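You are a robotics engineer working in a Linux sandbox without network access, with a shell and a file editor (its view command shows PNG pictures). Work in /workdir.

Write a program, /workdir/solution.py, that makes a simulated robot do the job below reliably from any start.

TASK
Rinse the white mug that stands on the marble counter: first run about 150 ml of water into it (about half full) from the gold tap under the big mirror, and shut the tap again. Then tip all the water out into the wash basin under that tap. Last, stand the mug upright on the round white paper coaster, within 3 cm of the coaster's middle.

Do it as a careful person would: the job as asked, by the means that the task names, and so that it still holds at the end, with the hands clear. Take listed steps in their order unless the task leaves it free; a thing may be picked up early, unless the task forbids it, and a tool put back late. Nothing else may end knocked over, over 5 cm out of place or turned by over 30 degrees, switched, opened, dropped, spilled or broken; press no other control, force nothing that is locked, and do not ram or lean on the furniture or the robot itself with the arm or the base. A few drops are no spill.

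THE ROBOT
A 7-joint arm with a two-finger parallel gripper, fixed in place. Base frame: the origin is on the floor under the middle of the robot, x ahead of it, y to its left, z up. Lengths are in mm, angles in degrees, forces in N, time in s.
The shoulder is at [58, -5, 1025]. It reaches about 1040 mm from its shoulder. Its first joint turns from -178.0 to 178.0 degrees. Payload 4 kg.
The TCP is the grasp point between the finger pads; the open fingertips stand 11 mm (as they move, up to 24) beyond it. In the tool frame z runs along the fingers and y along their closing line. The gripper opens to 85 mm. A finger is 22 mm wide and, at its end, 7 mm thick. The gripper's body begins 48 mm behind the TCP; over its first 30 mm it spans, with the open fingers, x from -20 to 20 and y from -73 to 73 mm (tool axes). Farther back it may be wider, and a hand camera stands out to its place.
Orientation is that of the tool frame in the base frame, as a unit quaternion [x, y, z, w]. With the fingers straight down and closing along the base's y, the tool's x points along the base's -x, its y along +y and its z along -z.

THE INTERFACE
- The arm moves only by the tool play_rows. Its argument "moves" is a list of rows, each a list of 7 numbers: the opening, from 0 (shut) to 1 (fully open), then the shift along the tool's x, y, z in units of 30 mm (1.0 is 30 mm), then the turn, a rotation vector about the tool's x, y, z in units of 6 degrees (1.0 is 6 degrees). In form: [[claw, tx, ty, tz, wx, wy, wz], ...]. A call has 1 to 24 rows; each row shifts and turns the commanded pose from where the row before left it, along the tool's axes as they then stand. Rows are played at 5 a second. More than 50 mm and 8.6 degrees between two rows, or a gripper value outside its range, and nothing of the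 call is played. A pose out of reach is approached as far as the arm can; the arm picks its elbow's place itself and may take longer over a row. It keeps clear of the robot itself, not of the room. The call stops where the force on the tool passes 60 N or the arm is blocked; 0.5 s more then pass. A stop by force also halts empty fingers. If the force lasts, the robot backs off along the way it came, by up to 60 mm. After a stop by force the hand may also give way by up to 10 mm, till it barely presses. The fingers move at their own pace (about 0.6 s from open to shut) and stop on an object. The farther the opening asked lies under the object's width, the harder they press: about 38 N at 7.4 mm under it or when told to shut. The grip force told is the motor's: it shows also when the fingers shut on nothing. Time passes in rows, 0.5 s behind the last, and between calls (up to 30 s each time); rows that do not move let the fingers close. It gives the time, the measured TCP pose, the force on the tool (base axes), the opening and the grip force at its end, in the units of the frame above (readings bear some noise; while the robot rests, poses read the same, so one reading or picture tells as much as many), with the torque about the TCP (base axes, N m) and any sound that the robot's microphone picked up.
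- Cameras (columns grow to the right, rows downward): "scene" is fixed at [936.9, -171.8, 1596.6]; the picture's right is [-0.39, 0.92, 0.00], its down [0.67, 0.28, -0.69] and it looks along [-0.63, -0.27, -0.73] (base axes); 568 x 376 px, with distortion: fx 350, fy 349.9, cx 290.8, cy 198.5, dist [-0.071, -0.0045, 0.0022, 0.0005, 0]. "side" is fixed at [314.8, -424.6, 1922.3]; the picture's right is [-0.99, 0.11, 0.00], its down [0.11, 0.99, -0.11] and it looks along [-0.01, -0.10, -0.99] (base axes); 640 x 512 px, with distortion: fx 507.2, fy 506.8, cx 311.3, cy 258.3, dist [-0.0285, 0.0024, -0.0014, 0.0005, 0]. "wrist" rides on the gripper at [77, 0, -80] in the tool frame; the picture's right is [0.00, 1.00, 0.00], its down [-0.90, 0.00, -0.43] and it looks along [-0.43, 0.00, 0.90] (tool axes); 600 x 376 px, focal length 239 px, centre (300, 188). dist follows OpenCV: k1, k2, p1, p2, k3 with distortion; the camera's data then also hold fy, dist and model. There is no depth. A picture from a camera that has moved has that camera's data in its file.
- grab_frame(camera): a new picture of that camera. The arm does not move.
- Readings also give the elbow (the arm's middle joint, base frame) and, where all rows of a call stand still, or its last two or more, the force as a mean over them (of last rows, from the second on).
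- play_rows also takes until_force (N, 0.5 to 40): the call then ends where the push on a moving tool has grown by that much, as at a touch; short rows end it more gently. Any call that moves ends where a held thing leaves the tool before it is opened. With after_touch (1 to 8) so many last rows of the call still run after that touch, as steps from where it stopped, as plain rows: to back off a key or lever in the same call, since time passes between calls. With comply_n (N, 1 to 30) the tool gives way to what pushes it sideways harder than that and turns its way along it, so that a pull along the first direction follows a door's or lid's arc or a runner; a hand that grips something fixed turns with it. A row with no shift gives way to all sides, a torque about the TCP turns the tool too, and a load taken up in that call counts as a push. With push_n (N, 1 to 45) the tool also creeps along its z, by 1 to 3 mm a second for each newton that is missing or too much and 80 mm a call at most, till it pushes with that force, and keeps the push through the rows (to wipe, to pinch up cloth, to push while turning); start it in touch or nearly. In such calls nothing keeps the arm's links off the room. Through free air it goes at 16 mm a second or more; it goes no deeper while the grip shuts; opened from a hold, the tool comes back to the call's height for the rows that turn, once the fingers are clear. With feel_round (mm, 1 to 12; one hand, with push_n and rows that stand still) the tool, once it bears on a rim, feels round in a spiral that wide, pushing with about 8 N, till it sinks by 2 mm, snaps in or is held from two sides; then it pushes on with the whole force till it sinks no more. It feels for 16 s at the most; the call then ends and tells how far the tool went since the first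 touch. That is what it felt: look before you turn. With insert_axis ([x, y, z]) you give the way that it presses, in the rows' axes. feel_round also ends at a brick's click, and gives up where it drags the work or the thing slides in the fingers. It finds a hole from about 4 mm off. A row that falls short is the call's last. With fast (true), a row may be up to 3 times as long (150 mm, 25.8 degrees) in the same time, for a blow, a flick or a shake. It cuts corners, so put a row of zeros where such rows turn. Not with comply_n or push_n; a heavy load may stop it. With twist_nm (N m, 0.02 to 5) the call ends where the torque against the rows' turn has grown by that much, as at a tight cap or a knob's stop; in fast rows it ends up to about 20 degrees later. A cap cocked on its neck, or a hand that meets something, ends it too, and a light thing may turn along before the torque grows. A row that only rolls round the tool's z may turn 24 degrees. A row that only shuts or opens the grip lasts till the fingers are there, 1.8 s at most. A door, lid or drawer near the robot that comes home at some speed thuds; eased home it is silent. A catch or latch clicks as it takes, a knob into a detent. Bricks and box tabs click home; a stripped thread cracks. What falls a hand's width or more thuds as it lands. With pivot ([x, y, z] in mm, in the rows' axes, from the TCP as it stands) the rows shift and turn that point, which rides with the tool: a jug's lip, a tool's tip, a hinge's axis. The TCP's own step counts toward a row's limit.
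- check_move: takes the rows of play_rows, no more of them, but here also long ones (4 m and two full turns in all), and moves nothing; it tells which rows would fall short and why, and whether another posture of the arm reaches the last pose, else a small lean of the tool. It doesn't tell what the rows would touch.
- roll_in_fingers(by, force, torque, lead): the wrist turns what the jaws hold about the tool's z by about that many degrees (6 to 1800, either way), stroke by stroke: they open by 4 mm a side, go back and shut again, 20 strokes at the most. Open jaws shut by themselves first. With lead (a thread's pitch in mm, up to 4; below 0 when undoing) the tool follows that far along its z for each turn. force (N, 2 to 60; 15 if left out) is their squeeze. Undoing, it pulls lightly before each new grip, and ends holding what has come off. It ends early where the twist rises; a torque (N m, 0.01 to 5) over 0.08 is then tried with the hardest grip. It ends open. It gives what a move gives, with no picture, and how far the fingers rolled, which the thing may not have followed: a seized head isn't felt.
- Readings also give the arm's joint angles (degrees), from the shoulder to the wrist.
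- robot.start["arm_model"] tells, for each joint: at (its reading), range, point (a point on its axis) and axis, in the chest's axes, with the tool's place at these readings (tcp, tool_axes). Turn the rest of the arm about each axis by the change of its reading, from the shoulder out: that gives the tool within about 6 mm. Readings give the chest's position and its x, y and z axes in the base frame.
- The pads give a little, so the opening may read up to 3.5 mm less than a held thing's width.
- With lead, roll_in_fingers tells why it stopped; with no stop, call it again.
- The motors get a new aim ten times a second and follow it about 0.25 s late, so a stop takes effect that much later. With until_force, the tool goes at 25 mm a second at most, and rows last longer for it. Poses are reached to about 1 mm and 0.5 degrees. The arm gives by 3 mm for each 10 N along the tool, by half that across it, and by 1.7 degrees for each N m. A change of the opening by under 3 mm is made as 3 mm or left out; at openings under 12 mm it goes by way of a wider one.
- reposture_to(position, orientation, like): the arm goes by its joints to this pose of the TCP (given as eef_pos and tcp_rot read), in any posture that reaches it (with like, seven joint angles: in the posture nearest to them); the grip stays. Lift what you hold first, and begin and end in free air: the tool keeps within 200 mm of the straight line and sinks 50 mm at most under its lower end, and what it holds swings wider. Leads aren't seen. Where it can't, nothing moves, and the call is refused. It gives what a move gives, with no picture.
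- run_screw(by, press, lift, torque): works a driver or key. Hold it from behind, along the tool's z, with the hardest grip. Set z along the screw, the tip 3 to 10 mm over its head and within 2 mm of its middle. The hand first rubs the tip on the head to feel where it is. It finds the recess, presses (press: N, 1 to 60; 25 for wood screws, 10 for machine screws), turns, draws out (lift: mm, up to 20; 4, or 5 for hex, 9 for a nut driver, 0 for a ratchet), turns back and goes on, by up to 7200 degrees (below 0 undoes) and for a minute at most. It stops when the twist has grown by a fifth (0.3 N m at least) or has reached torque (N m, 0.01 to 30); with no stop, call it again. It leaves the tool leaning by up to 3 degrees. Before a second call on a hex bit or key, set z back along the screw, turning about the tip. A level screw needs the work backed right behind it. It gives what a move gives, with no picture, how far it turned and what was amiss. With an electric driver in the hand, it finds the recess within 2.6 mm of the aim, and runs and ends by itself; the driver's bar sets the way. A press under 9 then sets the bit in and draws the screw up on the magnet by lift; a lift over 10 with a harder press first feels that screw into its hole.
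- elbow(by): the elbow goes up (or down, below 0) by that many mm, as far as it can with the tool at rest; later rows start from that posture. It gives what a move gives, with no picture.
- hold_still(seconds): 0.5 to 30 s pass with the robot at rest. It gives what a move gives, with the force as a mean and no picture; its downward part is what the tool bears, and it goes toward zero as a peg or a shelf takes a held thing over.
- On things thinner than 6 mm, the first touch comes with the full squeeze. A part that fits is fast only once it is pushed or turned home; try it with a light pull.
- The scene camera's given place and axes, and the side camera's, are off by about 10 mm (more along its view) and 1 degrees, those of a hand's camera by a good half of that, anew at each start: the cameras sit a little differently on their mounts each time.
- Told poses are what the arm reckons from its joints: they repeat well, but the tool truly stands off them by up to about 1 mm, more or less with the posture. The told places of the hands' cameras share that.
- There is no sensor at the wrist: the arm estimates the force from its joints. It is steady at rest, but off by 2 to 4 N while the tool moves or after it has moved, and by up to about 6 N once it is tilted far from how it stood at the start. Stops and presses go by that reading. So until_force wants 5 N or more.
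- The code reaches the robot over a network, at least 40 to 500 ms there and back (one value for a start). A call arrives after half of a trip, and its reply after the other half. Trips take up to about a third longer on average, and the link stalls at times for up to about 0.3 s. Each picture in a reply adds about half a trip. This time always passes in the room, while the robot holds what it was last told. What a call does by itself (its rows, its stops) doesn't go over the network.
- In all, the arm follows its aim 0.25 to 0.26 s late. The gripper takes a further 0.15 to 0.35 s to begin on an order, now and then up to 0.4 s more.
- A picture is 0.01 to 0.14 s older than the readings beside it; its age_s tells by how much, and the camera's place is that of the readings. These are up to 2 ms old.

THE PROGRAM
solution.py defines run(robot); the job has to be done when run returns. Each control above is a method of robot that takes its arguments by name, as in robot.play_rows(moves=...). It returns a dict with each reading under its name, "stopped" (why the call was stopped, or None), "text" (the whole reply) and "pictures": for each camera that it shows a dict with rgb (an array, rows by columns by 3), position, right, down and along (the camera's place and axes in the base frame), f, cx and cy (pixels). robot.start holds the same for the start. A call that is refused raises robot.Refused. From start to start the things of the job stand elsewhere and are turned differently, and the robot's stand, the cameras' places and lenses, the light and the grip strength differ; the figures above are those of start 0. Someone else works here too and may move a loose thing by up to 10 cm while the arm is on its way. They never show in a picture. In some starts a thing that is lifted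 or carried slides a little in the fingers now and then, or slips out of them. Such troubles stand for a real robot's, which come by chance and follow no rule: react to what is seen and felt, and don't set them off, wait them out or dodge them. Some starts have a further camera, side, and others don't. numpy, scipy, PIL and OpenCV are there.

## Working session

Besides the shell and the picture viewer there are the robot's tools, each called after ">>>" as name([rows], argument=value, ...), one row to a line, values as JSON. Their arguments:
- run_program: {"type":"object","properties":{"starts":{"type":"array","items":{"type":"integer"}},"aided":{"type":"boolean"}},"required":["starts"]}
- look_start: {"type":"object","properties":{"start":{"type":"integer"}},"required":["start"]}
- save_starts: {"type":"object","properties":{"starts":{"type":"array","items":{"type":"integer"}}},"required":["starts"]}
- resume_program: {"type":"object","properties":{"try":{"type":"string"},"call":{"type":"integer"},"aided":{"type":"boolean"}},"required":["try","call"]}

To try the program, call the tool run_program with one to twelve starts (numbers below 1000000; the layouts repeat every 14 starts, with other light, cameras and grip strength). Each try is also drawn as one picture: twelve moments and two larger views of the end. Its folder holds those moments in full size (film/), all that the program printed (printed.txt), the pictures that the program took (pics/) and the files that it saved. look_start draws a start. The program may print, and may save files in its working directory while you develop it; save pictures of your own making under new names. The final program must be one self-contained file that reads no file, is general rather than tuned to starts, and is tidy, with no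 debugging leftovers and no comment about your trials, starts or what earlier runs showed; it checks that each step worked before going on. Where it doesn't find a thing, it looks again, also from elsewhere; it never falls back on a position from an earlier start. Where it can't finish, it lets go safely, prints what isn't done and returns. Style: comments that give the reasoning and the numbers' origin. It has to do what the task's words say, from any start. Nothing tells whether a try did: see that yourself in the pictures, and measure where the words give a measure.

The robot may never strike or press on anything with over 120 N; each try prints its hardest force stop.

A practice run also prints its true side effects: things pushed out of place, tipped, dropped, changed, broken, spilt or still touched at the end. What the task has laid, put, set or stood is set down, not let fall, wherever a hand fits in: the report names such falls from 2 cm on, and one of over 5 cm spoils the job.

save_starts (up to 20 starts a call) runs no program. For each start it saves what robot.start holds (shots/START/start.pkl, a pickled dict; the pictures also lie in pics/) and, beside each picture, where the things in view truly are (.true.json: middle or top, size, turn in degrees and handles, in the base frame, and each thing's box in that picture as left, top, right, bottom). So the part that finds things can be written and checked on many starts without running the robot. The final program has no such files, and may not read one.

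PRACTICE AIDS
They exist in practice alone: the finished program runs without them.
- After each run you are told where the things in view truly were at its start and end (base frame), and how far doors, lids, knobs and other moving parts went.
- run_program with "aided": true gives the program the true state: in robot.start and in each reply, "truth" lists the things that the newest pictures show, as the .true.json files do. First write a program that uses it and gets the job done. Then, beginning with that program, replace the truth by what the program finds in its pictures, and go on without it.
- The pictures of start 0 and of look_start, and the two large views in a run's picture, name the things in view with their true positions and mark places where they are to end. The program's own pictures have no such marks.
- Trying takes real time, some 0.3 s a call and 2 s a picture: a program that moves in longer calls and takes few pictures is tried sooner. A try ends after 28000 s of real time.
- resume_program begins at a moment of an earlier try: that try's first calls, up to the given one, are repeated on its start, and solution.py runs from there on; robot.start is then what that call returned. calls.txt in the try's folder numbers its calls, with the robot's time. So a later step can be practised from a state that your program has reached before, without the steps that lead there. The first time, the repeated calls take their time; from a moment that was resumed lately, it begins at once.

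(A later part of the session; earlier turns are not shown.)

View /workdir/view/a.png

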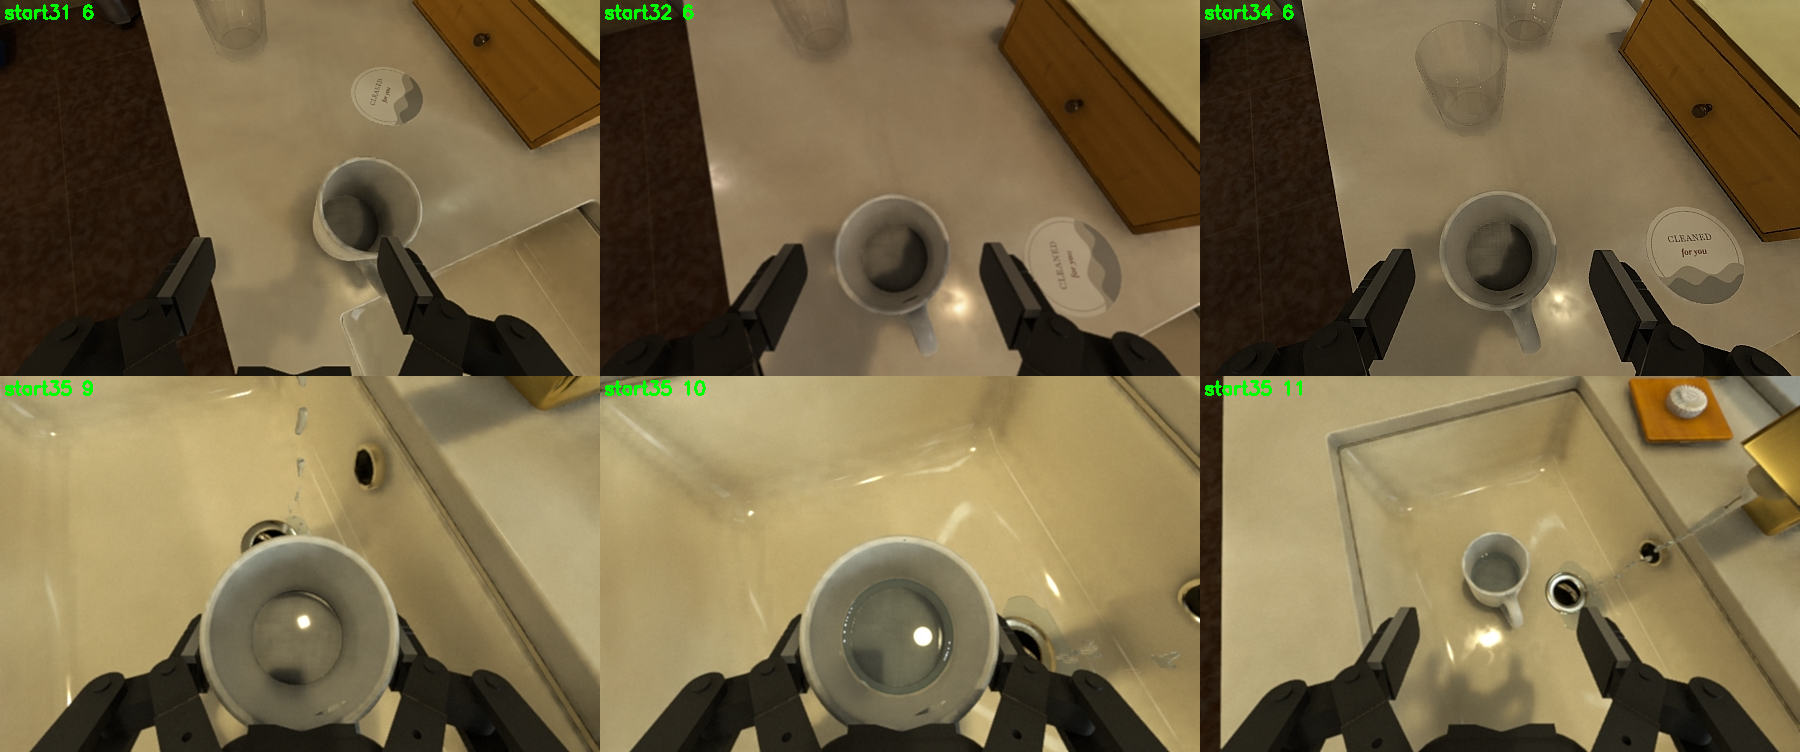

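```bash
cd /workdir && cat dev/build.sh && wc -l dev/p*.py && cat dev/p7_job.py
```

```text
#!/bin/sh
cd /workdir
cat dev/p[0-9]_*.py > solution.py
case "$1" in
 final) ;;
 "") cat dev/z_debug.py >> solution.py;;
 *) cat dev/y_$1.py dev/z_debug.py >> solution.py;;
esac
python3 -m pyflakes solution.py 2>/dev/null; python3 -c "import ast;ast.parse(open('solution.py').read())"
   55 dev/p1_head.py
  191 dev/p2_view.py
   86 dev/p3_room.py
   70 dev/p4_fit.py
  269 dev/p5_things.py
  148 dev/p6_arm.py
  660 dev/p7_job.py
 1479 total


# ---------------------------------------------------------------- places and grips

# The fingers dip by 45 degrees: they take the mug by its sides, the handle
# passes under the palm, and the camera looks straight into the mug. The rim is
# 24 mm above the TCP and 3 mm beyond it, which leaves 5 mm to the palm.
DIP = 45.0
MUG_AXES = hand_pose(np.zeros(3), 0, DIP).R.T  # in the tool frame
RIM_IN_HAND = MUG_AXES @ [3.0, 0.0, 24.0]
# Pointing along the counter and a little toward the mirror, the hand fits
# lengthwise into the basin and passes in front of the spout.
ALONG = 160.0
TRAVEL = 1100.0  # the TCP's height for swings: 50 mm of sinking still clear the spout
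CARRY = 35.0     # a carried mug's foot over the counter: as much as it can slide in the fingers
# The drinking glasses, 88 mm high, stand left of this; there the mug is carried over them.
GLASSES_X, OVER_GLASSES = -600.0, 105.0
PARK = np.array([-55.0, -120.0, FLOOR + MUG_HEIGHT])  # the rim, with the foot clear of drain and stream
STAGE = np.array([-55.0, -135.0, 880.0])  # the TCP where the mug has room to be turned every way

# Points on the open hand (tool frame): fingertips, body, camera and wrist.
HAND_POINTS = np.vstack([lattice([-11, 11], [-50, 50], [12]), lattice([-20, 20], [-73, 73], [-48, -78]),
                         lattice([60, 95], [-45, 0, 45], [-80]),
                         *(ring(-z * UP, 48, 8) for z in range(130, 331, 40))])
# What the hand sweeps through as it comes and closes: fingertips, their links, body and camera.
HAND_BOXES = np.array([(-11, 11, *y, -200, z) for side in (-1, 1)
                       for y, z in ((sorted((39 * side, 50 * side)), 12), (sorted((39 * side, 73 * side)), -15))]
                      + [(-20, 95, -73, 73, -200, -48)])

# All views keep the wrist 200 mm or more ahead of the shoulder; nearer, the arm has to lean back.
BASIN_VIEW = hand_pose((0, -165, 1150), 90, 65)
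KNOB_VIEW = hand_pose((130, -60, 1080), 90, 50)
STREAM_VIEW = hand_pose((120, -70, 980), 140, 35)
OPEN_AIR = hand_pose((120, -70, TRAVEL), 140, 35)  # above that; here the wrist has room to change its posture
# The first two of these cover the counter between them; the others see behind things.
COUNTER_VIEWS = [hand_pose(p, azimuth, 52) for p, azimuth in (
    ((-130, -170, TRAVEL), 155), ((-380, -170, TRAVEL), 155),
    ((-480, -300, TRAVEL), 140), ((-330, -290, TRAVEL), 170))]
BASIN_VIEWS = [hand_pose((x, y, TRAVEL), azimuth, dip) for x, y, azimuth, dip in (
    (190, -190, 140, 55), (20, -130, 130, 62), (-110, -20, 115, 62), (-210, -170, 80, 62))]


def clearance(points, boxes=SOLIDS):
    """The least distance of some points from some boxes; negative inside one."""
    outside = np.maximum(boxes[:, 0::2] - points[:, None], points[:, None] - boxes[:, 1::2])
    return (np.linalg.norm(np.maximum(outside, 0), axis=2) + np.minimum(outside.max(2), 0)).min()


def square(centre, half):
    return (centre[0] - half, centre[0] + half, centre[1] - half, centre[1] + half)


def at_height(pose, z):
    return Pose([*pose.p[:2], z], pose.R)


def hand_for(rim, azimuth, dip=DIP, held=RIM_IN_HAND):
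    """The hand's pose that has the held mug's rim at a place."""
    hand = hand_pose(rim, azimuth, dip)
    return hand.shifted(-hand.R @ held)


def mug_in_hand(hand, held=RIM_IN_HAND):
    """The held mug's frame: origin in the rim's middle, z along its axis."""
    return hand @ Pose(held, MUG_AXES)


def between(a, b, count):
    """Poses at even steps from one to another, as the arm goes."""
    return [Pose(a.p + (b.p - a.p) * s, a.R @ turn_by(a.turn_to(b) * s)) for s in np.linspace(0, 1, count)]


def all_grips():
    """The hand's poses, in the mug's frame, that take it across its body near
    either end and stay off the handle. They are as deep as the usual grip."""
    ends = (UNMOVED, Pose(-MUG_HEIGHT * UP, turn_by([180, 0, 0])))
    grips = [end @ hand_pose(-26.5 * UP, azimuth, dip, roll).back(6) for end in ends
             for azimuth in range(0, 360, 15) for dip in (0, 33, 45, 67, 90) for roll in (0, 180)[:1 + (dip < 90)]]
    return [grip for grip in grips if clearance(grip.inner(HANDLE), HAND_BOXES) > 2]


def rests():
    """Where to put a mug that the usual grip cannot take, and the cost of what is then left to do."""
    for turn, cost in ((10, 0), (40, 30), (90, 150), (150, 150)):  # best with its handle toward the hand
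        yield from ((Pose(PARK, turn_z(ALONG + 180 + by)), cost) for by in (-turn, turn))
    # If it cannot be stood up in one move, on its side, best with its mouth toward the hand.
    # The handle then droops by 25 degrees; from any other angle it rolls there.
    for azimuth, far in ((0, 0), (20, 0), (180, 160)):
        for roll, cost in ((115, 250), (-115, 300), (70, 330), (-70, 380), (20, 400)):
            yield hand_pose([-20, -130, FLOOR + MUG_WIDTH / 2], azimuth, 0, roll).back(-MUG_HEIGHT / 2), cost + far
    # Failing that, still upside down, but turned so that it can be laid on its side next.
    yield Pose([*PARK[:2], FLOOR], turn_z(90) @ turn_by([180, 0, 0])), 700


def way_in(hand):
    """The empty hand's stops on its way to a grip."""
    return [Pose([STAGE[0], -200, TRAVEL], hand.R), hand.back(130), hand]


def way_over(hand, goal):
    """The hand's stops with the mug: over the plug or the glasses to the stage, round, and down."""
    lifted = hand.shifted((OVER_GLASSES if hand.p[0] < GLASSES_X else 40) * UP)
    return [lifted, Pose([STAGE[0], -110, max(lifted.p[2], 830)], hand.R), Pose(STAGE, hand.R),
            Pose(STAGE, goal.R), goal.shifted(40 * UP)]


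# ---------------------------------------------------------------- the job

class Job:
    def __init__(self, robot):
        self.robot, self.arm = robot, Arm(robot)
        self.rim = None      # where the standing mug was last seen
        self.handle = None   # its handle's azimuth; in the hand, from the fingers' azimuth
        self.held = None     # the rim in the tool frame, while the mug is in the hand
        self.coaster = None
        self.knob = 0.0      # how far the knob is turned
        self.tap_open = False
        self.water = 0.0     # ml in the mug; None after a fall

    @property
    def wrist_up(self):
        """The wrist's posture for taking the mug. In the basin, "down" has joint 7
        at its limit. Over the counter, "up" has joint 5 there, and the elbow sinks instead."""
        return self.rim is not None and self.rim[2] < COUNTER

    # ------------------------------------------------------------ looking round

    def rise(self):
        """Up to the height for swings, from under the spout by way of its front."""
        arm, pose = self.arm, self.arm.pose
        if pose.p[2] < TRAVEL - 25:
            if abs(pose.p[0] - STREAM[0]) < 170 and pose.p[1] > -110 and pose.p[2] < 950:
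                arm.go(Pose([pose.p[0], -110, max(pose.p[2], 810)], pose.R))
            # Rising turns the last joint by up to 50 degrees, so it is rolled away from its limit.
            roll = arm.reading['joint angles'][6]
            top = Pose([pose.p[0], min(pose.p[1], -200), TRAVEL], pose.R).turned(roll - np.clip(roll, -110, 110))
            # It also bends the wrist; fingers that point back at the robot are turned outward for that.
            outward = np.cross(top.R[:, 2], unit(top.p - arm.room.inner(SHOULDER)))
            tops = [Pose(top.p, turn_by(by * outward) @ top.R) for by in (0, 15, 30, 45)]
            arm.go(min(tops, key=lambda top: max(posture(arm.room @ top, False)[5], 105)))

    def travel(self, pose, wrist_up=False):
        self.rise()
        self.arm.swing(pose, wrist_up, OPEN_AIR)

    def view_from(self, pose):
        self.travel(pose, self.wrist_up)
        return self.arm.look()

    def find_room(self):
        """Find the washstand in the first pictures, then fit it from close by."""
        arm = self.arm
        arm.room = arm.mount = UNMOVED
        scores = [basin_scores(View(picture, measured(self.robot.start) if name == 'wrist' else None))
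                  for name, picture in self.robot.start['pictures'].items()]
        lookout = np.array([*measured(self.robot.start).p[:2], 1190.0])
        arm.go(at_height(arm.pose, lookout[2]))
        for aside in (0, 60, -60, None):
            room, lead = rough_room(scores)
            if lead > 1.0 or aside is None:  # one fitting more than any rival has
                arm.room = room
                arm.swing(BASIN_VIEW)
                views = [arm.picture()]
                scores.append(basin_scores(views[0]))
                room, mount, share = fit_room(views, rough_room(scores[-1:])[0], UNMOVED)
                if share > 0.55:  # a true fit matches about 0.8, the rest being hidden or glaring
                    break
            if aside is None:
                raise Trouble('the basin was not found')
            # Turning on the spot is safe wherever the furniture is.
            arm.room = UNMOVED
            arm.swing(hand_pose(lookout, azimuth_of(lookout) + aside, 50))
            scores.append(basin_scores(arm.picture()))
        arm.room, arm.mount = room, mount
        for pose in (*COUNTER_VIEWS[:2], KNOB_VIEW):
            arm.swing(pose)
            views.append(arm.picture())
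        arm.room, arm.mount, share = fit_room(views, room, mount)
        if share < 0.55:
            raise Trouble('the pictures of the washstand do not agree')
        for view in views:
            rim = find_mug(arm.look(view), COUNTER_AREA, COUNTER)
            self.rim = self.rim if rim is None else rim

    def search_mug(self):
        """If the mug is lost, shut the tap, find the mug and stand it up if need be."""
        for _ in range(4):
            if self.rim is not None or self.held is not None:
                return
            regions = [(COUNTER_VIEWS, COUNTER_AREA, COUNTER), (BASIN_VIEWS, BASIN_AREA, FLOOR)]
            if self.arm.pose.p[0] > OPENING[0]:
                regions.reverse()
            self.shut_tap()
            for poses, area, ground in regions:
                views = [self.view_from(pose) for pose in poses]
                mug = find_body(views, area, ground)
                if mug:
                    break
            else:
                raise Trouble('the mug was not found')
            if mug.R[2, 2] > np.cos(np.radians(8)):
                self.rim = np.array([*mug.p[:2], ground + MUG_HEIGHT])
            else:
                self.stand_up(mug, views, ground)
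        raise Trouble('the mug could not be stood up')

    def search_coaster(self):
        """If the coaster's place isn't known, look for it with the mug out of the way."""
        if self.coaster is not None:
            return
        if self.held is not None or self.rim[2] > COUNTER:
            self.take()
            self.park()
        for pose in COUNTER_VIEWS:
            self.coaster = find_coaster(self.view_from(pose), COUNTER_AREA)
            if self.coaster is not None:
                return
        raise Trouble('the coaster was not found')

    def see_mug(self):
        """Look at the standing mug again. Returns the view and how far the mug has moved."""
        view, before = self.arm.look(), self.rim
        self.rim = find_mug(view, square(before, 130), before[2] - MUG_HEIGHT)
        if self.rim is None:
            raise Trouble('the mug is not where it was')
        return view, np.linalg.norm(self.rim - before)

    def see_held(self):
        """Measure where the mug now sits in the fingers; returns the view."""
        view = self.arm.look()
        rim = find_held_rim(view, mug_in_hand(view.tool, self.held))
        if rim is not None:
            self.held = view.tool.inner(rim)
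        return view

    # ------------------------------------------------------------ taking and setting down

    def strain(self, way, points=HAND_POINTS, usual_grip=False):
        """How bad the worst pose on a way of the hand is: 0 if it keeps 15 mm from
        the solids and the joints have room, and over 120 if it would touch."""
        elbow, twist, bend, roll = np.array([posture(self.arm.room @ hand, False)[3:] for hand in way]).T
        cost = 3 * max(0, 35 - min(elbow), max(elbow) - 132) + 10 * max(0, max(bend) - 112)
        if not usual_grip:  # joints 5 and 7 cannot turn right round, and a straight wrist spins them
            roll = np.degrees(np.unwrap(np.radians(roll)))
            cost += 10 * max(0, *(abs(roll) - 160)) + 4 * max(0, 20 - min(bend), *(abs(twist) - 140))
        return cost + 8 * max(0, 15 - clearance(np.vstack([hand.outer(points) for hand in way])))

    def best_azimuth(self, rim, choices):
        """The least awkward way for the fingers to point at a mug there, and its cost."""
        costs = [self.strain([hand_for(rim, azimuth).back(by) for by in (0, 60, 120)], usual_grip=True)
                 + abs(wrap(azimuth - ALONG)) for azimuth in choices]
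        return choices[np.argmin(costs)], min(costs)

    def hover(self, wish):
        """A pose, pointing about as wished, from which the camera sees the mug from above."""
        poses = {azimuth: hand_for(self.rim, azimuth).back(120).shifted(80 * UP) for azimuth in range(90, 221, 10)}
        return poses[min(poses, key=lambda azimuth: abs(azimuth - wish) + self.strain(
            [at_height(poses[azimuth], z) for z in np.linspace(poses[azimuth].p[2], TRAVEL, 5)], usual_grip=True))]

    def inspect(self):
        """Find the standing mug's exact place and its handle."""
        arm, hover = self.arm, self.hover(ALONG)
        if not arm.is_at(hover, 160, 40) or arm.wrist_up != self.wrist_up or arm.elbow_out > 35:
            self.travel(at_height(hover, TRAVEL), self.wrist_up)
        views = []
        for aside in (0, -25, 25, 0):
            arm.go(self.hover(ALONG + aside))
            view, moved = self.see_mug()
            views = views + [view] if moved < 5 else [view]
            self.handle, clear = find_handle(views, Pose(self.rim, np.eye(3)))
            if clear and moved < 15:
                return

    def take(self):
        """Pick the mug up, unless it is in the hand already."""
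        arm = self.arm
        if self.held is not None:
            return
        for _ in range(2):
            self.inspect()
            # Within 25 degrees the handle stays under the palm and clear of the fingers.
            azimuth, cost = self.best_azimuth(self.rim, self.handle + np.arange(155, 206, 5))
            if cost < 120 and abs(wrap(azimuth - ALONG)) < 50:
                break
< truncated lines 303-359 >
...this pose, until the mug is felt to rest."""
        self.carry(hand.shifted(12 * UP), step=20)
        # The force reading is only good for 5 N, so a light touch counts only at the right height.
        for force in (6, 6, 10):
            if self.arm.feel(hand.shifted(-8 * UP), force) < 11:
                break
        self.check_held()

    def set_down(self, rim, azimuth):
        """Stand the mug at a place and draw back. Returns a last view into it and the rim's place in that."""
        self.carry(self.holding(rim + CARRY * UP, azimuth))
        view = self.see_held()
        self.lower(self.holding(rim, azimuth))
        self.rim, seen = np.array([*self.arm.pose.outer(self.held)[:2], rim[2]]), view.tool.outer(self.held)
        self.held, self.handle = None, self.handle + azimuth
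        self.let_go()
        return view, seen

    def way_to(self, rim):
        """The hand's stops on the way to a place of the rim on the counter or in the
        basin: low over the counter, down at the basin's end and along its front."""
        here = self.arm.pose.outer(self.held)
        edge, low = np.array([-190, -140, COUNTER + MUG_HEIGHT + CARRY]), np.array([-110, -140, 820.0])
        over_counter, to_counter = here[0] < edge[0] - 10 and here[2] > COUNTER + 60, rim[2] > COUNTER + 60
        way = []
        if here[0] < GLASSES_X:
            way += [[x, here[1], COUNTER + MUG_HEIGHT + OVER_GLASSES] for x in (here[0], GLASSES_X + 120)]
        if over_counter and not to_counter:
            way += [edge, low]
        elif to_counter and not over_counter and here[2] < edge[2] - 15:
            way += [[*here[:2], max(here[2], low[2])], low, edge]
        if not to_counter and max(here[0], rim[0]) > STREAM[0] + 40:
            way.append([max(here[0], rim[0]), *low[1:]])  # round the stream and the spout
        return [self.holding(np.array(stop, float)) for stop in way]

    def park(self):
        """Stand the mug in the basin, and note the water that shows in it."""
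        if self.held is not None:
            self.carry(*self.way_to(PARK), self.holding(PARK + CARRY * UP))
            self.water = find_water(*self.set_down(PARK, ALONG)) or self.water or 0.0

    def bring(self, rim):
        """Carry the mug to a place over the basin. If it has slid toward the
        fingertips, or the elbow stays out, stand it down and take it afresh."""
        for _ in range(3):
            self.take()
            self.carry(*self.way_to(rim), self.holding(rim))
            self.arm.lift_elbow()
            view = self.see_held()
            firm = np.linalg.norm(self.held - RIM_IN_HAND) < 11 and self.arm.width > MUG_WIDTH - 3.5
            if firm and self.arm.elbow_out < 35:
                return view
            self.park()
        raise Trouble('the mug could not be carried in a good grip')

    # ------------------------------------------------------------ a mug that fell or stands awkwardly

    def plan_move(self, mug):
        """The grip and the mug's new place that are least awkward for the whole move."""
        choices = []
        for grip in all_grips():
            hand = mug @ grip
            if hand.R[2, 2] > -0.45:  # flatter fingers bring the wrist down on the counter
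                continue
            top, near, _ = way_in(hand)
            there = self.strain([*between(top, near, 4), hand.back(60), hand, hand.shifted(40 * UP)])
            if there > 120:
                continue
            # A grip that the hand is lined up for is kept, unless another is clearly better.
            there += 60 * (1 + hand.R[2, 2]) - 40 * self.arm.is_at(near, 40, 12)
            points = np.vstack([HAND_POINTS, grip.inner(BODY), grip.inner(HANDLE[::4])])
            for rest, cost in rests():
                goal = rest @ grip
                turn = np.linalg.norm(hand.turn_to(goal))
                # Beyond 170 degrees it is unsure which way round the hand goes.
                if goal.R[2, 2] < -0.45 and turn < 170 and turn + np.linalg.norm(goal.p - hand.p) > 30:
                    _, aside, before, after, above = way_over(hand, goal)
                    over = max(self.strain([aside, *between(before, after, 9), above], points),
                               self.strain([goal, goal.back(110)]))
                    if over < 120:
                        choices.append((there + over + 60 * (1 + goal.R[2, 2]) + turn / 5 + cost, grip, rest))
        if not choices:
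            raise Trouble('the hand has no room at the mug')
        return min(choices, key=lambda choice: choice[0])[1:]

    def move_mug(self, mug, see):
        """Take the mug, which is given by its frame, and put it down handier in the
        basin. `see` finds the frame anew from where the hand is."""
        arm = self.arm
        for looks in range(4):
            grip, rest = self.plan_move(mug)
            top, near, hand = way_in(mug @ grip)
            if looks and arm.is_at(near, 40, 20):
                break
            self.travel(top)
            arm.go(near)
            mug = see(mug)
        else:
            raise Trouble('the pictures of the mug do not agree')
        self.rim = None
        arm.go(near, hand.back(60))
        # The fingertips stand 11 mm beyond the TCP, so they pass the widest part even 4 mm short.
        self.close_on_mug(arm.feel(hand, 8) < 4)
        try:
            self.carry(*way_over(hand, rest @ grip), turn=8)
            self.lower(rest @ grip)
        except Trouble:
            if arm.claw == 0:  # still held: straight down until it rests
                arm.feel(at_height(arm.pose, FLOOR + 30), 10)
                self.let_go()
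            raise
        self.let_go()
        if rest.R[2, 2] > 0.9:
            self.rim = rest.p

    def turn_mug(self):
        """Move the standing mug to where the usual grip can take it."""
        def see(mug):
            self.see_mug()
            return Pose(self.rim, mug.R)

        self.move_mug(Pose(self.rim, turn_z(self.handle)), see)

    def stand_up(self, mug, views, ground):
        """Right the mug that these views show to have fallen."""
        def see(mug):
            views.extend(2 * [self.arm.look()])  # the near view counts double
            mug = find_body(views, square(mug.outer(-MUG_HEIGHT / 2 * UP), 40), ground)
            if mug is None:
                raise Trouble('the mug does not lie where it seemed to')
            return mug.turned(find_handle(views, mug)[0])

        self.water = 0.0
        self.move_mug(mug.turned(find_handle(views, mug)[0]), see)

    # ------------------------------------------------------------ the tap

    def turn_knob(self, angle, twist):
        """Turn the knob to an angle, or until the twist shows its stop, and
        tell whether water then runs."""
        arm = self.arm

        def on_knob(turned):
            return hand_pose(KNOB, 90 + turned, 50).back(3)

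        self.park()
        self.travel(hand_pose(KNOB_VIEW.p, 90 + self.knob, 50))
        arm.claw = 0.8  # 68 mm: enough for the knob, and clear of the spout's foot
        arm.go(on_knob(self.knob).back(150), on_knob(self.knob).back(45))
        if arm.feel(on_knob(self.knob), 10) < 6:
            arm.grip(0.4)
            if 45 < arm.width < 58:
                self.tap_open = True
                arm.play([on_knob(angle)], 10, 3, twist_nm=twist)
                self.knob = max(wrap(azimuth_of(arm.pose.R[:, 2]) - 90), 0.0)
        arm.grip(0.8)
        arm.go(arm.pose.back(150), Pose(KNOB_VIEW.p, arm.pose.R))
        arm.grip(1.0)
        arm.swing(OPEN_AIR, self.wrist_up)
        arm.go(STREAM_VIEW)
        return stream_contrast(arm.look()) > 0.035  # a stream gives 0.1 or more, the grain 0.01

    def open_tap(self):
        # 20 degrees give about 14 ml/s: ten seconds for the mug, so that the
        # link's delays cost only a few ml.
        if self.knob < 10 and not self.turn_knob(20, 1.0) and self.knob < 10:
            raise Trouble('the tap did not open')

    def shut_tap(self):
        # Aim 5 degrees past the stop: the arm and the pads give before the twist is felt.
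        if self.tap_open and (self.turn_knob(-5, 0.6) or self.knob > 3):
            raise Trouble('the tap still runs')
        self.tap_open = False

    # ------------------------------------------------------------ water in, water out

    def fill(self):
        """Hold the mug in the stream until it has about the ml asked for, and shut the tap."""
        self.search_mug()
        if self.water is None:  # see what the fall has left in it, and get it from under the tap
            self.take()
            self.park()
        if self.water < WATER - 25:
            self.open_tap()
            beside = STREAM - 90 * heading(ALONG) + 822 * UP
            view = self.bring(beside)
            self.water = find_water(view, view.tool.outer(self.held))
            if self.water < WATER - 25:
                self.water += self.catch_water(beside, WATER - self.water)
            self.park()
            if self.water < WATER - 25:
                raise Trouble('the mug has too little water')
        self.shut_tap()
        if self.water > WATER + 35:
            self.tip_out()
            raise Trouble('the mug had too much water')

    def catch_water(self, beside, wanted):
        """Tilt the mug back, so that the camera over it stays dry, and move it into
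        the stream. The weight's growth tells the flow. Returns the ml caught."""
        arm = self.arm
        outside, inside = (self.holding(rim, dip=22) for rim in (beside, beside + 78 * heading(ALONG)))
        self.carry(outside)
        self.carry(inside)
        # The stream meets the mouth 0.8 s before that call ends. It will leave it
        # 0.4 s into the next move, which begins after the link's delay.
        began, delay, flow = arm.reading['t'] - 0.8, 0.3, 14.0
        times, weights = [], []
        while True:
            caught = flow * (arm.reading['t'] + delay + 0.4 - began)
            left = (wanted - caught) / flow
            if left < (0.5 + delay) / 2:
                break
            seconds, before = 1.0 if left > 2.6 else max(left - delay, 0.5), arm.reading['t']
            arm.rest(seconds)
            self.check_held()
            delay = (delay + arm.reading['t'] - before - seconds) / 2
            times.append(arm.reading['t'] - seconds / 2)
            weights.append(-arm.reading['mean force'][2] / 9.81e-3)
            if len(times) >= 4:
                flow = np.median(np.diff(weights) / np.diff(times))
                if flow < 3:
                    caught = 0.0
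                    break
        arm.play([outside], 30, 6)  # at once, whatever the elbow does
        self.carry(self.holding(beside))
        return caught

    def tip_out(self):
        """Roll the hand over the middle of the basin until the mug leans by 113 degrees.

        Rolling first and lowering the wrist later lets the water run over the rim
        ahead of the finger, and keeps the camera above it.
        """
        for _ in range(3):
            self.bring(np.array([-60.0, -130.0, 850.0]))
            poses = [hand_pose(self.arm.pose.p, ALONG, dip, roll)
                     for dip, roll in ((DIP, 0), (43, 60), (35, 105), (25, 132), (18, 155))]
            self.carry(poses[1], turn=7)
            self.carry(*poses[2:], turn=4)
            self.arm.rest(2.5)  # for the last drops
            self.carry(*poses[-2::-1], turn=8)
            view = self.see_held()
            self.water = find_water(view, view.tool.outer(self.held))
            if self.water == 0:
                return
        raise Trouble('water is left in the mug')

    def rinse(self):
        self.fill()
        self.search_coaster()  # while the hand is free and the mug is off the counter
        self.tip_out()

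    # ------------------------------------------------------------ the coaster

    def place(self):
        """Stand the mug on the coaster and see that it is there."""
        self.search_mug()
        self.search_coaster()
        self.take()
        # The mug hides the counter for 100 mm ahead, so the last look is from 150 mm.
        distance = 200
        for _ in range(6):
            azimuth, _ = self.best_azimuth(self.coaster + MUG_HEIGHT * UP, np.arange(120, 200, 5.0))
            ahead = self.coaster + (MUG_HEIGHT + CARRY) * UP - distance * heading(azimuth)
            ahead[1] = max(ahead[1], FRONT_Y + 45)  # never carry it out over the floor
            self.carry(*self.way_to(ahead), self.holding(ahead, azimuth))
            view, before = self.see_held(), self.coaster
            view = without_mug(view, mug_in_hand(view.tool, self.held).turned(self.handle))
            self.coaster = find_coaster(view, square(before, 130))
            if self.coaster is None:
                raise Trouble('the coaster is not where it was')
            moved = np.linalg.norm(self.coaster - before)
            if moved < 7 and distance == 150:
                break
            distance = 150 if moved < 15 else 200
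        self.set_down(self.coaster + MUG_HEIGHT * UP, azimuth)

        # From a slant, the coaster's near part shows around the mug's foot.
        for aside in (0, -25):
            self.arm.go(hand_for(self.rim - 170 * heading(azimuth + aside) + 75 * UP, azimuth + aside))
            view, _ = self.see_mug()
            self.coaster = find_coaster_under(without_mug(view, Pose(self.rim, turn_z(self.handle))), self.rim)
            if self.coaster is not None and np.linalg.norm((self.coaster - self.rim)[:2]) < 15:
                return self.rise()
        raise Trouble('the mug is not in the middle of the coaster')

    # ------------------------------------------------------------ when things go wrong

    def attempt(self, step, goes):
        for go in range(goes):
            try:
                return step()
            except Trouble as trouble:
                if go == goes - 1:
                    raise
                print(f'Trying again, as {trouble}.')

    def leave_safe(self):
        """Stand the mug down, shut the tap and lift the hand, as far as each still works."""
        for step in (self.park, self.shut_tap, self.rise):
            try:
                self.attempt(step, 2)
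            except (Trouble, self.robot.Refused) as trouble:
                print(f'Could not leave things safe: {trouble}.')


def run(robot):
    job = Job(robot)
    steps = [('find the washstand', job.find_room, 2), ('rinse the mug', job.rinse, 8),
             ('stand the mug on the coaster', job.place, 5)]
    for number, (_, step, goes) in enumerate(steps):
        try:
            job.attempt(step, goes)
        except (Trouble, robot.Refused) as trouble:
            print(f'Stopping, as {trouble}. Not done: ' + ', '.join(name for name, _, _ in steps[number:]) + '.')
            if number > 0:
                job.leave_safe()
            return
    print('The mug is rinsed and stands on the coaster.')
```

```bash
cd /workdir && cat dev/p1_head.py dev/p2_view.py dev/p3_room.py
```

```text
"""Rinse the white mug under the gold tap and stand it on the paper coaster.

The plug in the drain stands on edge right under the tap, so the mug cannot be
stood there. With one hand the order is therefore: open the tap, hold the mug in
the stream, stand it aside in the basin, shut the tap, take the mug again, tip
it out and stand it on the coaster.

Places are given in the room's frame, which is found anew from the pictures:
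its origin is on the floor under the basin, x runs to the right along the
counter, y toward the mirror and z up. Lengths are in mm, angles in degrees.
"""
import copy

import cv2
import numpy as np
from scipy.ndimage import maximum_filter
from scipy.optimize import least_squares
from scipy.spatial.transform import Rotation

UP = np.array([0.0, 0.0, 1.0])

# The build of the washstand, triangulated from wrist pictures to about 1 mm.
COUNTER = 820.0                          # top of the marble
SEAM = 800.7                             # dark line where the basin meets the marble
FLOOR = 680.0                            # flat bottom of the basin
FRONT_Y = -368.3                         # front edge of the counter
JOINT_X = 372.0                          # dark joint between two slabs
OPENING = (-256.7, 256.7, -255.0, 77.0)  # cut-out for the basin: x from, to, y from, to
DRAIN, DRAIN_RADIUS = np.array([-4.5, -20.0, 678.0]), 20.9
KNOB = np.array([111.0, 174.0, 881.0])   # square, 50 mm wide; opens anticlockwise
STREAM = np.array([11.0, 2.0, 0.0])      # the water falls straight down here
SPOUT_TOP = 1000.0

# What the hand and the mug must keep out of: x from, to, y from, to, z from, to.
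SOLIDS = np.array([
    (-2000, -240, FRONT_Y, 300, 0, COUNTER),  # the counter around the basin,
    (240, 2000, FRONT_Y, 300, 0, COUNTER),    # with its walls' inward slope added
    (-240, 240, FRONT_Y, -243, 0, COUNTER),
    (-240, 240, 65, 300, 0, COUNTER),
    (-240, 240, FRONT_Y, 300, 0, FLOOR),
    (-632, -334, 38, 290, 0, 925),            # bamboo box with its drawer knob
    (-12, 32, -17, 200, 930, SPOUT_TOP)])     # spout

# Where loose things can stand: x from, to, y from, to.
COUNTER_AREA = (-820, -270, -370, 40)
BASIN_AREA = (-210, 210, -215, 35)

# The mug and the coaster, measured in the same way.
MUG_HEIGHT = 95.0
MUG_WIDTH = 78.0     # as the fingers read it
MOUTH, OUTER = 36.5, 40.0  # inner and outer radius of the rim
BORE, DEPTH = 34.0, 86.0  # inner radius lower down, and the bottom's depth under the rim
COASTER = 49.0       # radius

WATER = 150.0        # ml, as asked


# ---------------------------------------------------------------- geometry

def turn_z(degrees):
    return Rotation.from_euler('z', degrees, degrees=True).as_matrix()


def turn_by(vector):
    return Rotation.from_rotvec(vector, degrees=True).as_matrix()


def wrap(degrees):
    return (degrees + 180.0) % 360.0 - 180.0


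def unit(vectors):
    return vectors / (np.linalg.norm(vectors, axis=-1, keepdims=True) + 1e-9)


def azimuth_of(vector):
    return np.degrees(np.arctan2(vector[1], vector[0]))


def heading(degrees):
    """Level unit vector(s) at an azimuth."""
    a = np.radians(degrees)
    return np.stack([np.cos(a), np.sin(a), np.zeros_like(a)], -1)


class Pose:
    """A position p and axes R (columns), both given in an outer frame."""

    def __init__(self, p, R):
        self.p, self.R = np.array(p, float), np.array(R, float)

    def outer(self, points):
        return np.asarray(points, float) @ self.R.T + self.p

    def inner(self, points):
        return (np.asarray(points, float) - self.p) @ self.R

    def __matmul__(self, other):
        return Pose(self.outer(other.p), self.R @ other.R)

    def inverse(self):
        return Pose(-self.R.T @ self.p, self.R.T)

    def shifted(self, by):
        return Pose(self.p + by, self.R)

    def back(self, by):
        """Drawn back along its own z: for the hand, along the fingers."""
        return self.shifted(-by * self.R[:, 2])

    def turn_to(self, other):
        """The rotation vector to another pose, in this one's axes."""
        return Rotation.from_matrix(self.R.T @ other.R).as_rotvec(degrees=True)

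    def turned(self, by):
        """Turned about its own z."""
        return Pose(self.p, self.R @ turn_z(by))


UNMOVED = Pose(np.zeros(3), np.eye(3))


def hand_pose(p, azimuth, dip, roll=0.0):
    """Fingers along an azimuth and dipped under the level; unrolled, they
    close level and the camera is on top."""
    ahead, d = heading(azimuth), np.radians(dip)
    z = ahead * np.cos(d) - UP * np.sin(d)
    x = ahead * np.sin(d) + UP * np.cos(d)
    return Pose(p, np.column_stack([x, np.cross(z, x), z]) @ turn_z(roll))


# ---------------------------------------------------------------- pictures

class View:
    """A picture and the pose of its camera.

    It is kept as logarithms, so that differences do not depend on the light:
    `light` is the brightness and `warmth` is red over blue. Marble is warm,
    gold is warmer, and the mug and the coaster are much less so.
    """

    def __init__(self, picture, tool=None):
        rgb = cv2.GaussianBlur(picture['rgb'].astype(np.float32), (0, 0), 0.7)
        log = np.log(rgb + 8.0)
        self.light = log.mean(2)
        self.warmth = cv2.GaussianBlur(log[..., 0] - log[..., 2], (0, 0), 0.8)
        axes = [picture[key] for key in ('right', 'down', 'along')]
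        self.camera = Pose(picture['position'], np.column_stack(axes))
        self.focal = np.array([picture['f'], picture.get('fy', picture['f'])])
        self.centre = np.array([picture['cx'], picture['cy']])
        self.dist = picture.get('dist')
        self.tool = tool
        # The fingers fill two wedges in the lower part of a wrist picture.
        self.free = np.ones(self.light.shape, np.uint8)
        if tool is not None:
            v, u = np.indices(self.free.shape)
            aside = np.abs(u - self.centre[0])
            self.free[(v > 222) & (aside > 45) & (aside < 135 + 1.7 * (v - 222))] = 0

    def without(self, *bodies):
        """The view less what some convex bodies, each given by points, cover of it."""
        view = copy.copy(self)
        view.free = self.free.copy()
        for pixels in map(self.project, bodies):
            pixels = np.clip(pixels[pixels[:, 0] > -1e4], -3000, 3000).astype(np.int32)
            if len(pixels):
                cv2.fillConvexPoly(view.free, cv2.convexHull(pixels), 0)
        return view

    def project(self, points, camera=None):
        local = (camera or self.camera).inner(points)
        xy = local[..., :2] / np.maximum(local[..., 2:], 1.0)
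        if self.dist is not None:
            k1, k2, p1, p2, k3 = self.dist
            x, y = xy[..., 0], xy[..., 1]
            r = np.minimum(x * x + y * y, 2.0)  # the model folds back far outside the picture
            gain = 1 + r * (k1 + r * (k2 + r * k3))
            xy = np.stack([x * gain + 2 * p1 * x * y + p2 * (r + 2 * x * x),
                           y * gain + 2 * p2 * x * y + p1 * (r + 2 * y * y)], -1)
        return np.where(local[..., 2:] > 1.0, self.centre + self.focal * xy, -1e4)

    def sample(self, image, pixels, masked=True):
        """Values at a 2-d array of pixels; NaN outside the picture and on the fingers."""
        pixels = np.clip(pixels, -1e4, 1e4).astype(np.float32)
        values = cv2.remap(image, pixels, None, cv2.INTER_LINEAR, borderValue=np.nan)
        if masked:
            values[cv2.remap(self.free, pixels, None, cv2.INTER_NEAREST) == 0] = np.nan
        return values

    def plan(self, image, z, xs, ys):
        """The picture as seen from straight above, true to scale at the height z."""
        x, y = np.meshgrid(xs, ys)
        return self.sample(image, self.project(np.stack([x, y, np.full(x.shape, z)], -1)))

    def around(self, image, centre, inner, outer):
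        """The median over a level ring between two radii; NaN if it is out of sight."""
        values = self.sample(image, self.project([ring(centre, r) for r in np.linspace(inner, outer, 4)]))
        values = values[np.isfinite(values)]
        return np.median(values) if values.size > 16 else np.nan

    def edges(self, pixels, normals, reach, kind='step', masked=True):
        """Search along each normal for an edge: its offset in pixels and its contrast.

        A 'step' gets lighter along the normal, a 'line' is thin and dark, and
        at 'either' or 'warmth' the brightness or the colour changes either way.
        """
        steps = np.arange(-reach - 3.0, reach + 3.1, 0.5)
        where = pixels[:, None] + steps[None, :, None] * normals[:, None]
        if kind == 'warmth':
            profile = self.sample(self.warmth, where, masked)
        else:  # on a linear scale: logarithms would pull an edge to its dark side
            profile = np.exp(self.sample(self.light, where, masked))
            profile /= profile.mean(1, keepdims=True)
        if kind == 'line':
            response = np.minimum(profile[:, :-8], profile[:, 8:]) - profile[:, 4:-4]
        else:
            response = profile[:, 6:-2] - profile[:, 2:-6]
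        response = np.nan_to_num(response if kind in ('step', 'line') else np.abs(response))
        rows = np.arange(len(pixels))
        k = np.argmax(response[:, 1:-1], 1) + 1
        before, peak, after = (response[rows, k + i] for i in (-1, 0, 1))
        bend = before - 2 * peak + after
        offset = steps[k + 4] + 0.25 * (before - after) / np.minimum(bend, -1e-6)
        return offset, np.where((peak >= before) & (peak >= after), peak, 0.0)


def line(a, b, count):
    return np.linspace(np.array(a, float), np.array(b, float), count)


def ring(centre, radius, count=48):
    """A level circle; it runs clockwise, so its outside is on the left."""
    return centre + radius * heading(np.linspace(360, 0, count, endpoint=False))


def arc(radius, start, end, count):
    return radius * heading(np.linspace(start, end, count))


def lattice(*axes):
    return np.stack(np.meshgrid(*axes), -1).reshape(-1, 3)


def left_normals(pixels):
    """Unit normals of a curve in a picture, toward its left side."""
    return unit(np.gradient(pixels, axis=-2))[..., ::-1] * [1, -1]


# ---------------------------------------------------------------- finding the basin

CELL = 6.0
GRID_X = np.arange(-1320.0, 1020.0, CELL)
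GRID_Y = np.arange(0.0, 1080.0, CELL)
YAWS = np.arange(0.0, 360.0, 2.0)
# The robot stands before the counter with the basin in reach: these origins.
STANDS = (slice(*np.searchsorted(GRID_Y, [440, 860])), slice(*np.searchsorted(GRID_X, [-700, 600])))


def slide(grid, dx, dy):
    """The grid's values dx, dy mm away from each cell."""
    return np.roll(grid, (-int(round(dy / CELL)), -int(round(dx / CELL))), (0, 1))


def patch_mean(grid, x0, x1, y0, y1):
    """For each cell as the room's origin: the mean over that patch of the room."""
    size = (int((x1 - x0) / CELL) // 2 * 2 + 1, int((y1 - y0) / CELL) // 2 * 2 + 1)
    return slide(cv2.blur(grid, size), (x0 + x1) / 2, (y0 + y1) / 2)


def evidence(contrast, full, slack=0):
    """A contrast as a vote from 0 to 1, allowed to lie `slack` cells off.
    What is out of sight gets a weak vote: it is neither found nor missing."""
    vote = np.nan_to_num(np.clip(contrast / full, 0, 1), nan=0.25)
    return cv2.dilate(vote, np.ones((2 * slack + 1,) * 2, np.uint8))


def basin_scores(view):
    """How well the fixed fittings match a picture, for each yaw and origin.

    The second basin and the mirror image have the same shape, but neither has
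    both the counter's front edge before it and the dark joint on its right.
    """
    axis = np.arange(-1800.0, 1800.0, CELL / 2)
    layers = [(view.light, COUNTER), (view.light, FLOOR),
              (view.warmth, KNOB[2]), (view.warmth, SPOUT_TOP - 15)]
    plans = np.dstack([cv2.GaussianBlur(view.plan(image, z, axis, axis), (3, 3), 0) for image, z in layers])
    left, right, near, far = OPENING
    scores = []
    for yaw in YAWS:
        R = turn_z(yaw)[:2, :2]
        warp = np.column_stack([2 * R, (R @ [GRID_X[0], GRID_Y[0]] - axis[0]) / (CELL / 2)])
        top, floor, brass, gold = cv2.split(cv2.warpAffine(
            plans, warp, (len(GRID_X), len(GRID_Y)),
            flags=cv2.INTER_LINEAR | cv2.WARP_INVERSE_MAP, borderValue=[np.nan] * 4))
        across_x = np.abs(slide(top, 6, 0) - slide(top, -6, 0))
        across_y = np.abs(slide(top, 0, 6) - slide(top, 0, -6))
        sides = evidence(across_x - 2 * across_y, 0.08, 1)
        ends = evidence(across_y - 2 * across_x, 0.08, 1)
        busy = evidence(np.hypot(across_x, across_y) - 0.04, 0.1)
        front = evidence(slide(top, 0, 12) - slide(top, 0, -12), 0.7)
        joint = evidence(np.minimum(slide(top, 12, 0), slide(top, -12, 0)) - top, 0.15, 1)
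        around = [slide(floor, *step) for step in ((42, 0), (-42, 0), (0, 42), (0, -42))]
        drain = evidence(np.min(around, 0) - cv2.GaussianBlur(floor, (3, 3), 2), 0.6, 2)
        spout = evidence(gold - np.maximum(slide(gold, 72, 0), slide(gold, -72, 0)), 0.25, 1)
        knob = evidence(brass - np.maximum(slide(brass, 54, 0), slide(brass, 0, -90)), 0.25, 1)
        box = evidence(brass - slide(brass, 0, -260), 0.4)
        score = (2 * patch_mean(front, -550, JOINT_X, FRONT_Y, FRONT_Y)
                 + patch_mean(joint, JOINT_X, JOINT_X, -350, 100)
                 + 0.5 * sum(patch_mean(sides, x, x, near, far) for x in (left, right))
                 + 0.5 * sum(patch_mean(ends, left, right, y, y) for y in (near, far))
                 + slide(drain, *DRAIN[:2])
                 + patch_mean(spout, 10, 10, 20, 150)
                 + 0.5 * slide(knob, *KNOB[:2])
                 + patch_mean(box, -620, -360, 70, 200) - patch_mean(box, -280, 330, -60, 40)
                 - patch_mean(busy, -300, 330, -345, -285)
                 - patch_mean(busy, left + 40, right - 40, near + 40, -80))
        scores.append(score[STANDS])
    return np.array(scores)


def rough_room(scores):
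    """The best room frame from the scores of one or more pictures, and its lead
    over the best frame that is clearly another one."""
    # Cameras disagree by up to 3 cm and 2 degrees, so each may vote for its neighbours.
    total = sum(maximum_filter(s, (3, 9, 9), mode=('wrap', 'nearest', 'nearest')) + 0.5 * s
                for s in scores)
    k, j, i = np.unravel_index(np.argmax(total), total.shape)
    R = turn_z(YAWS[k])
    origin = R @ [GRID_X[STANDS[1]][i], GRID_Y[STANDS[0]][j], 0.0]
    rivals = total.copy()
    rivals[np.abs(wrap(YAWS - YAWS[k])) <= 8, max(j - 15, 0):j + 16, max(i - 20, 0):i + 21] = -np.inf
    return Pose(origin, R), (total[k, j, i] - rivals.max()) / 1.5
```

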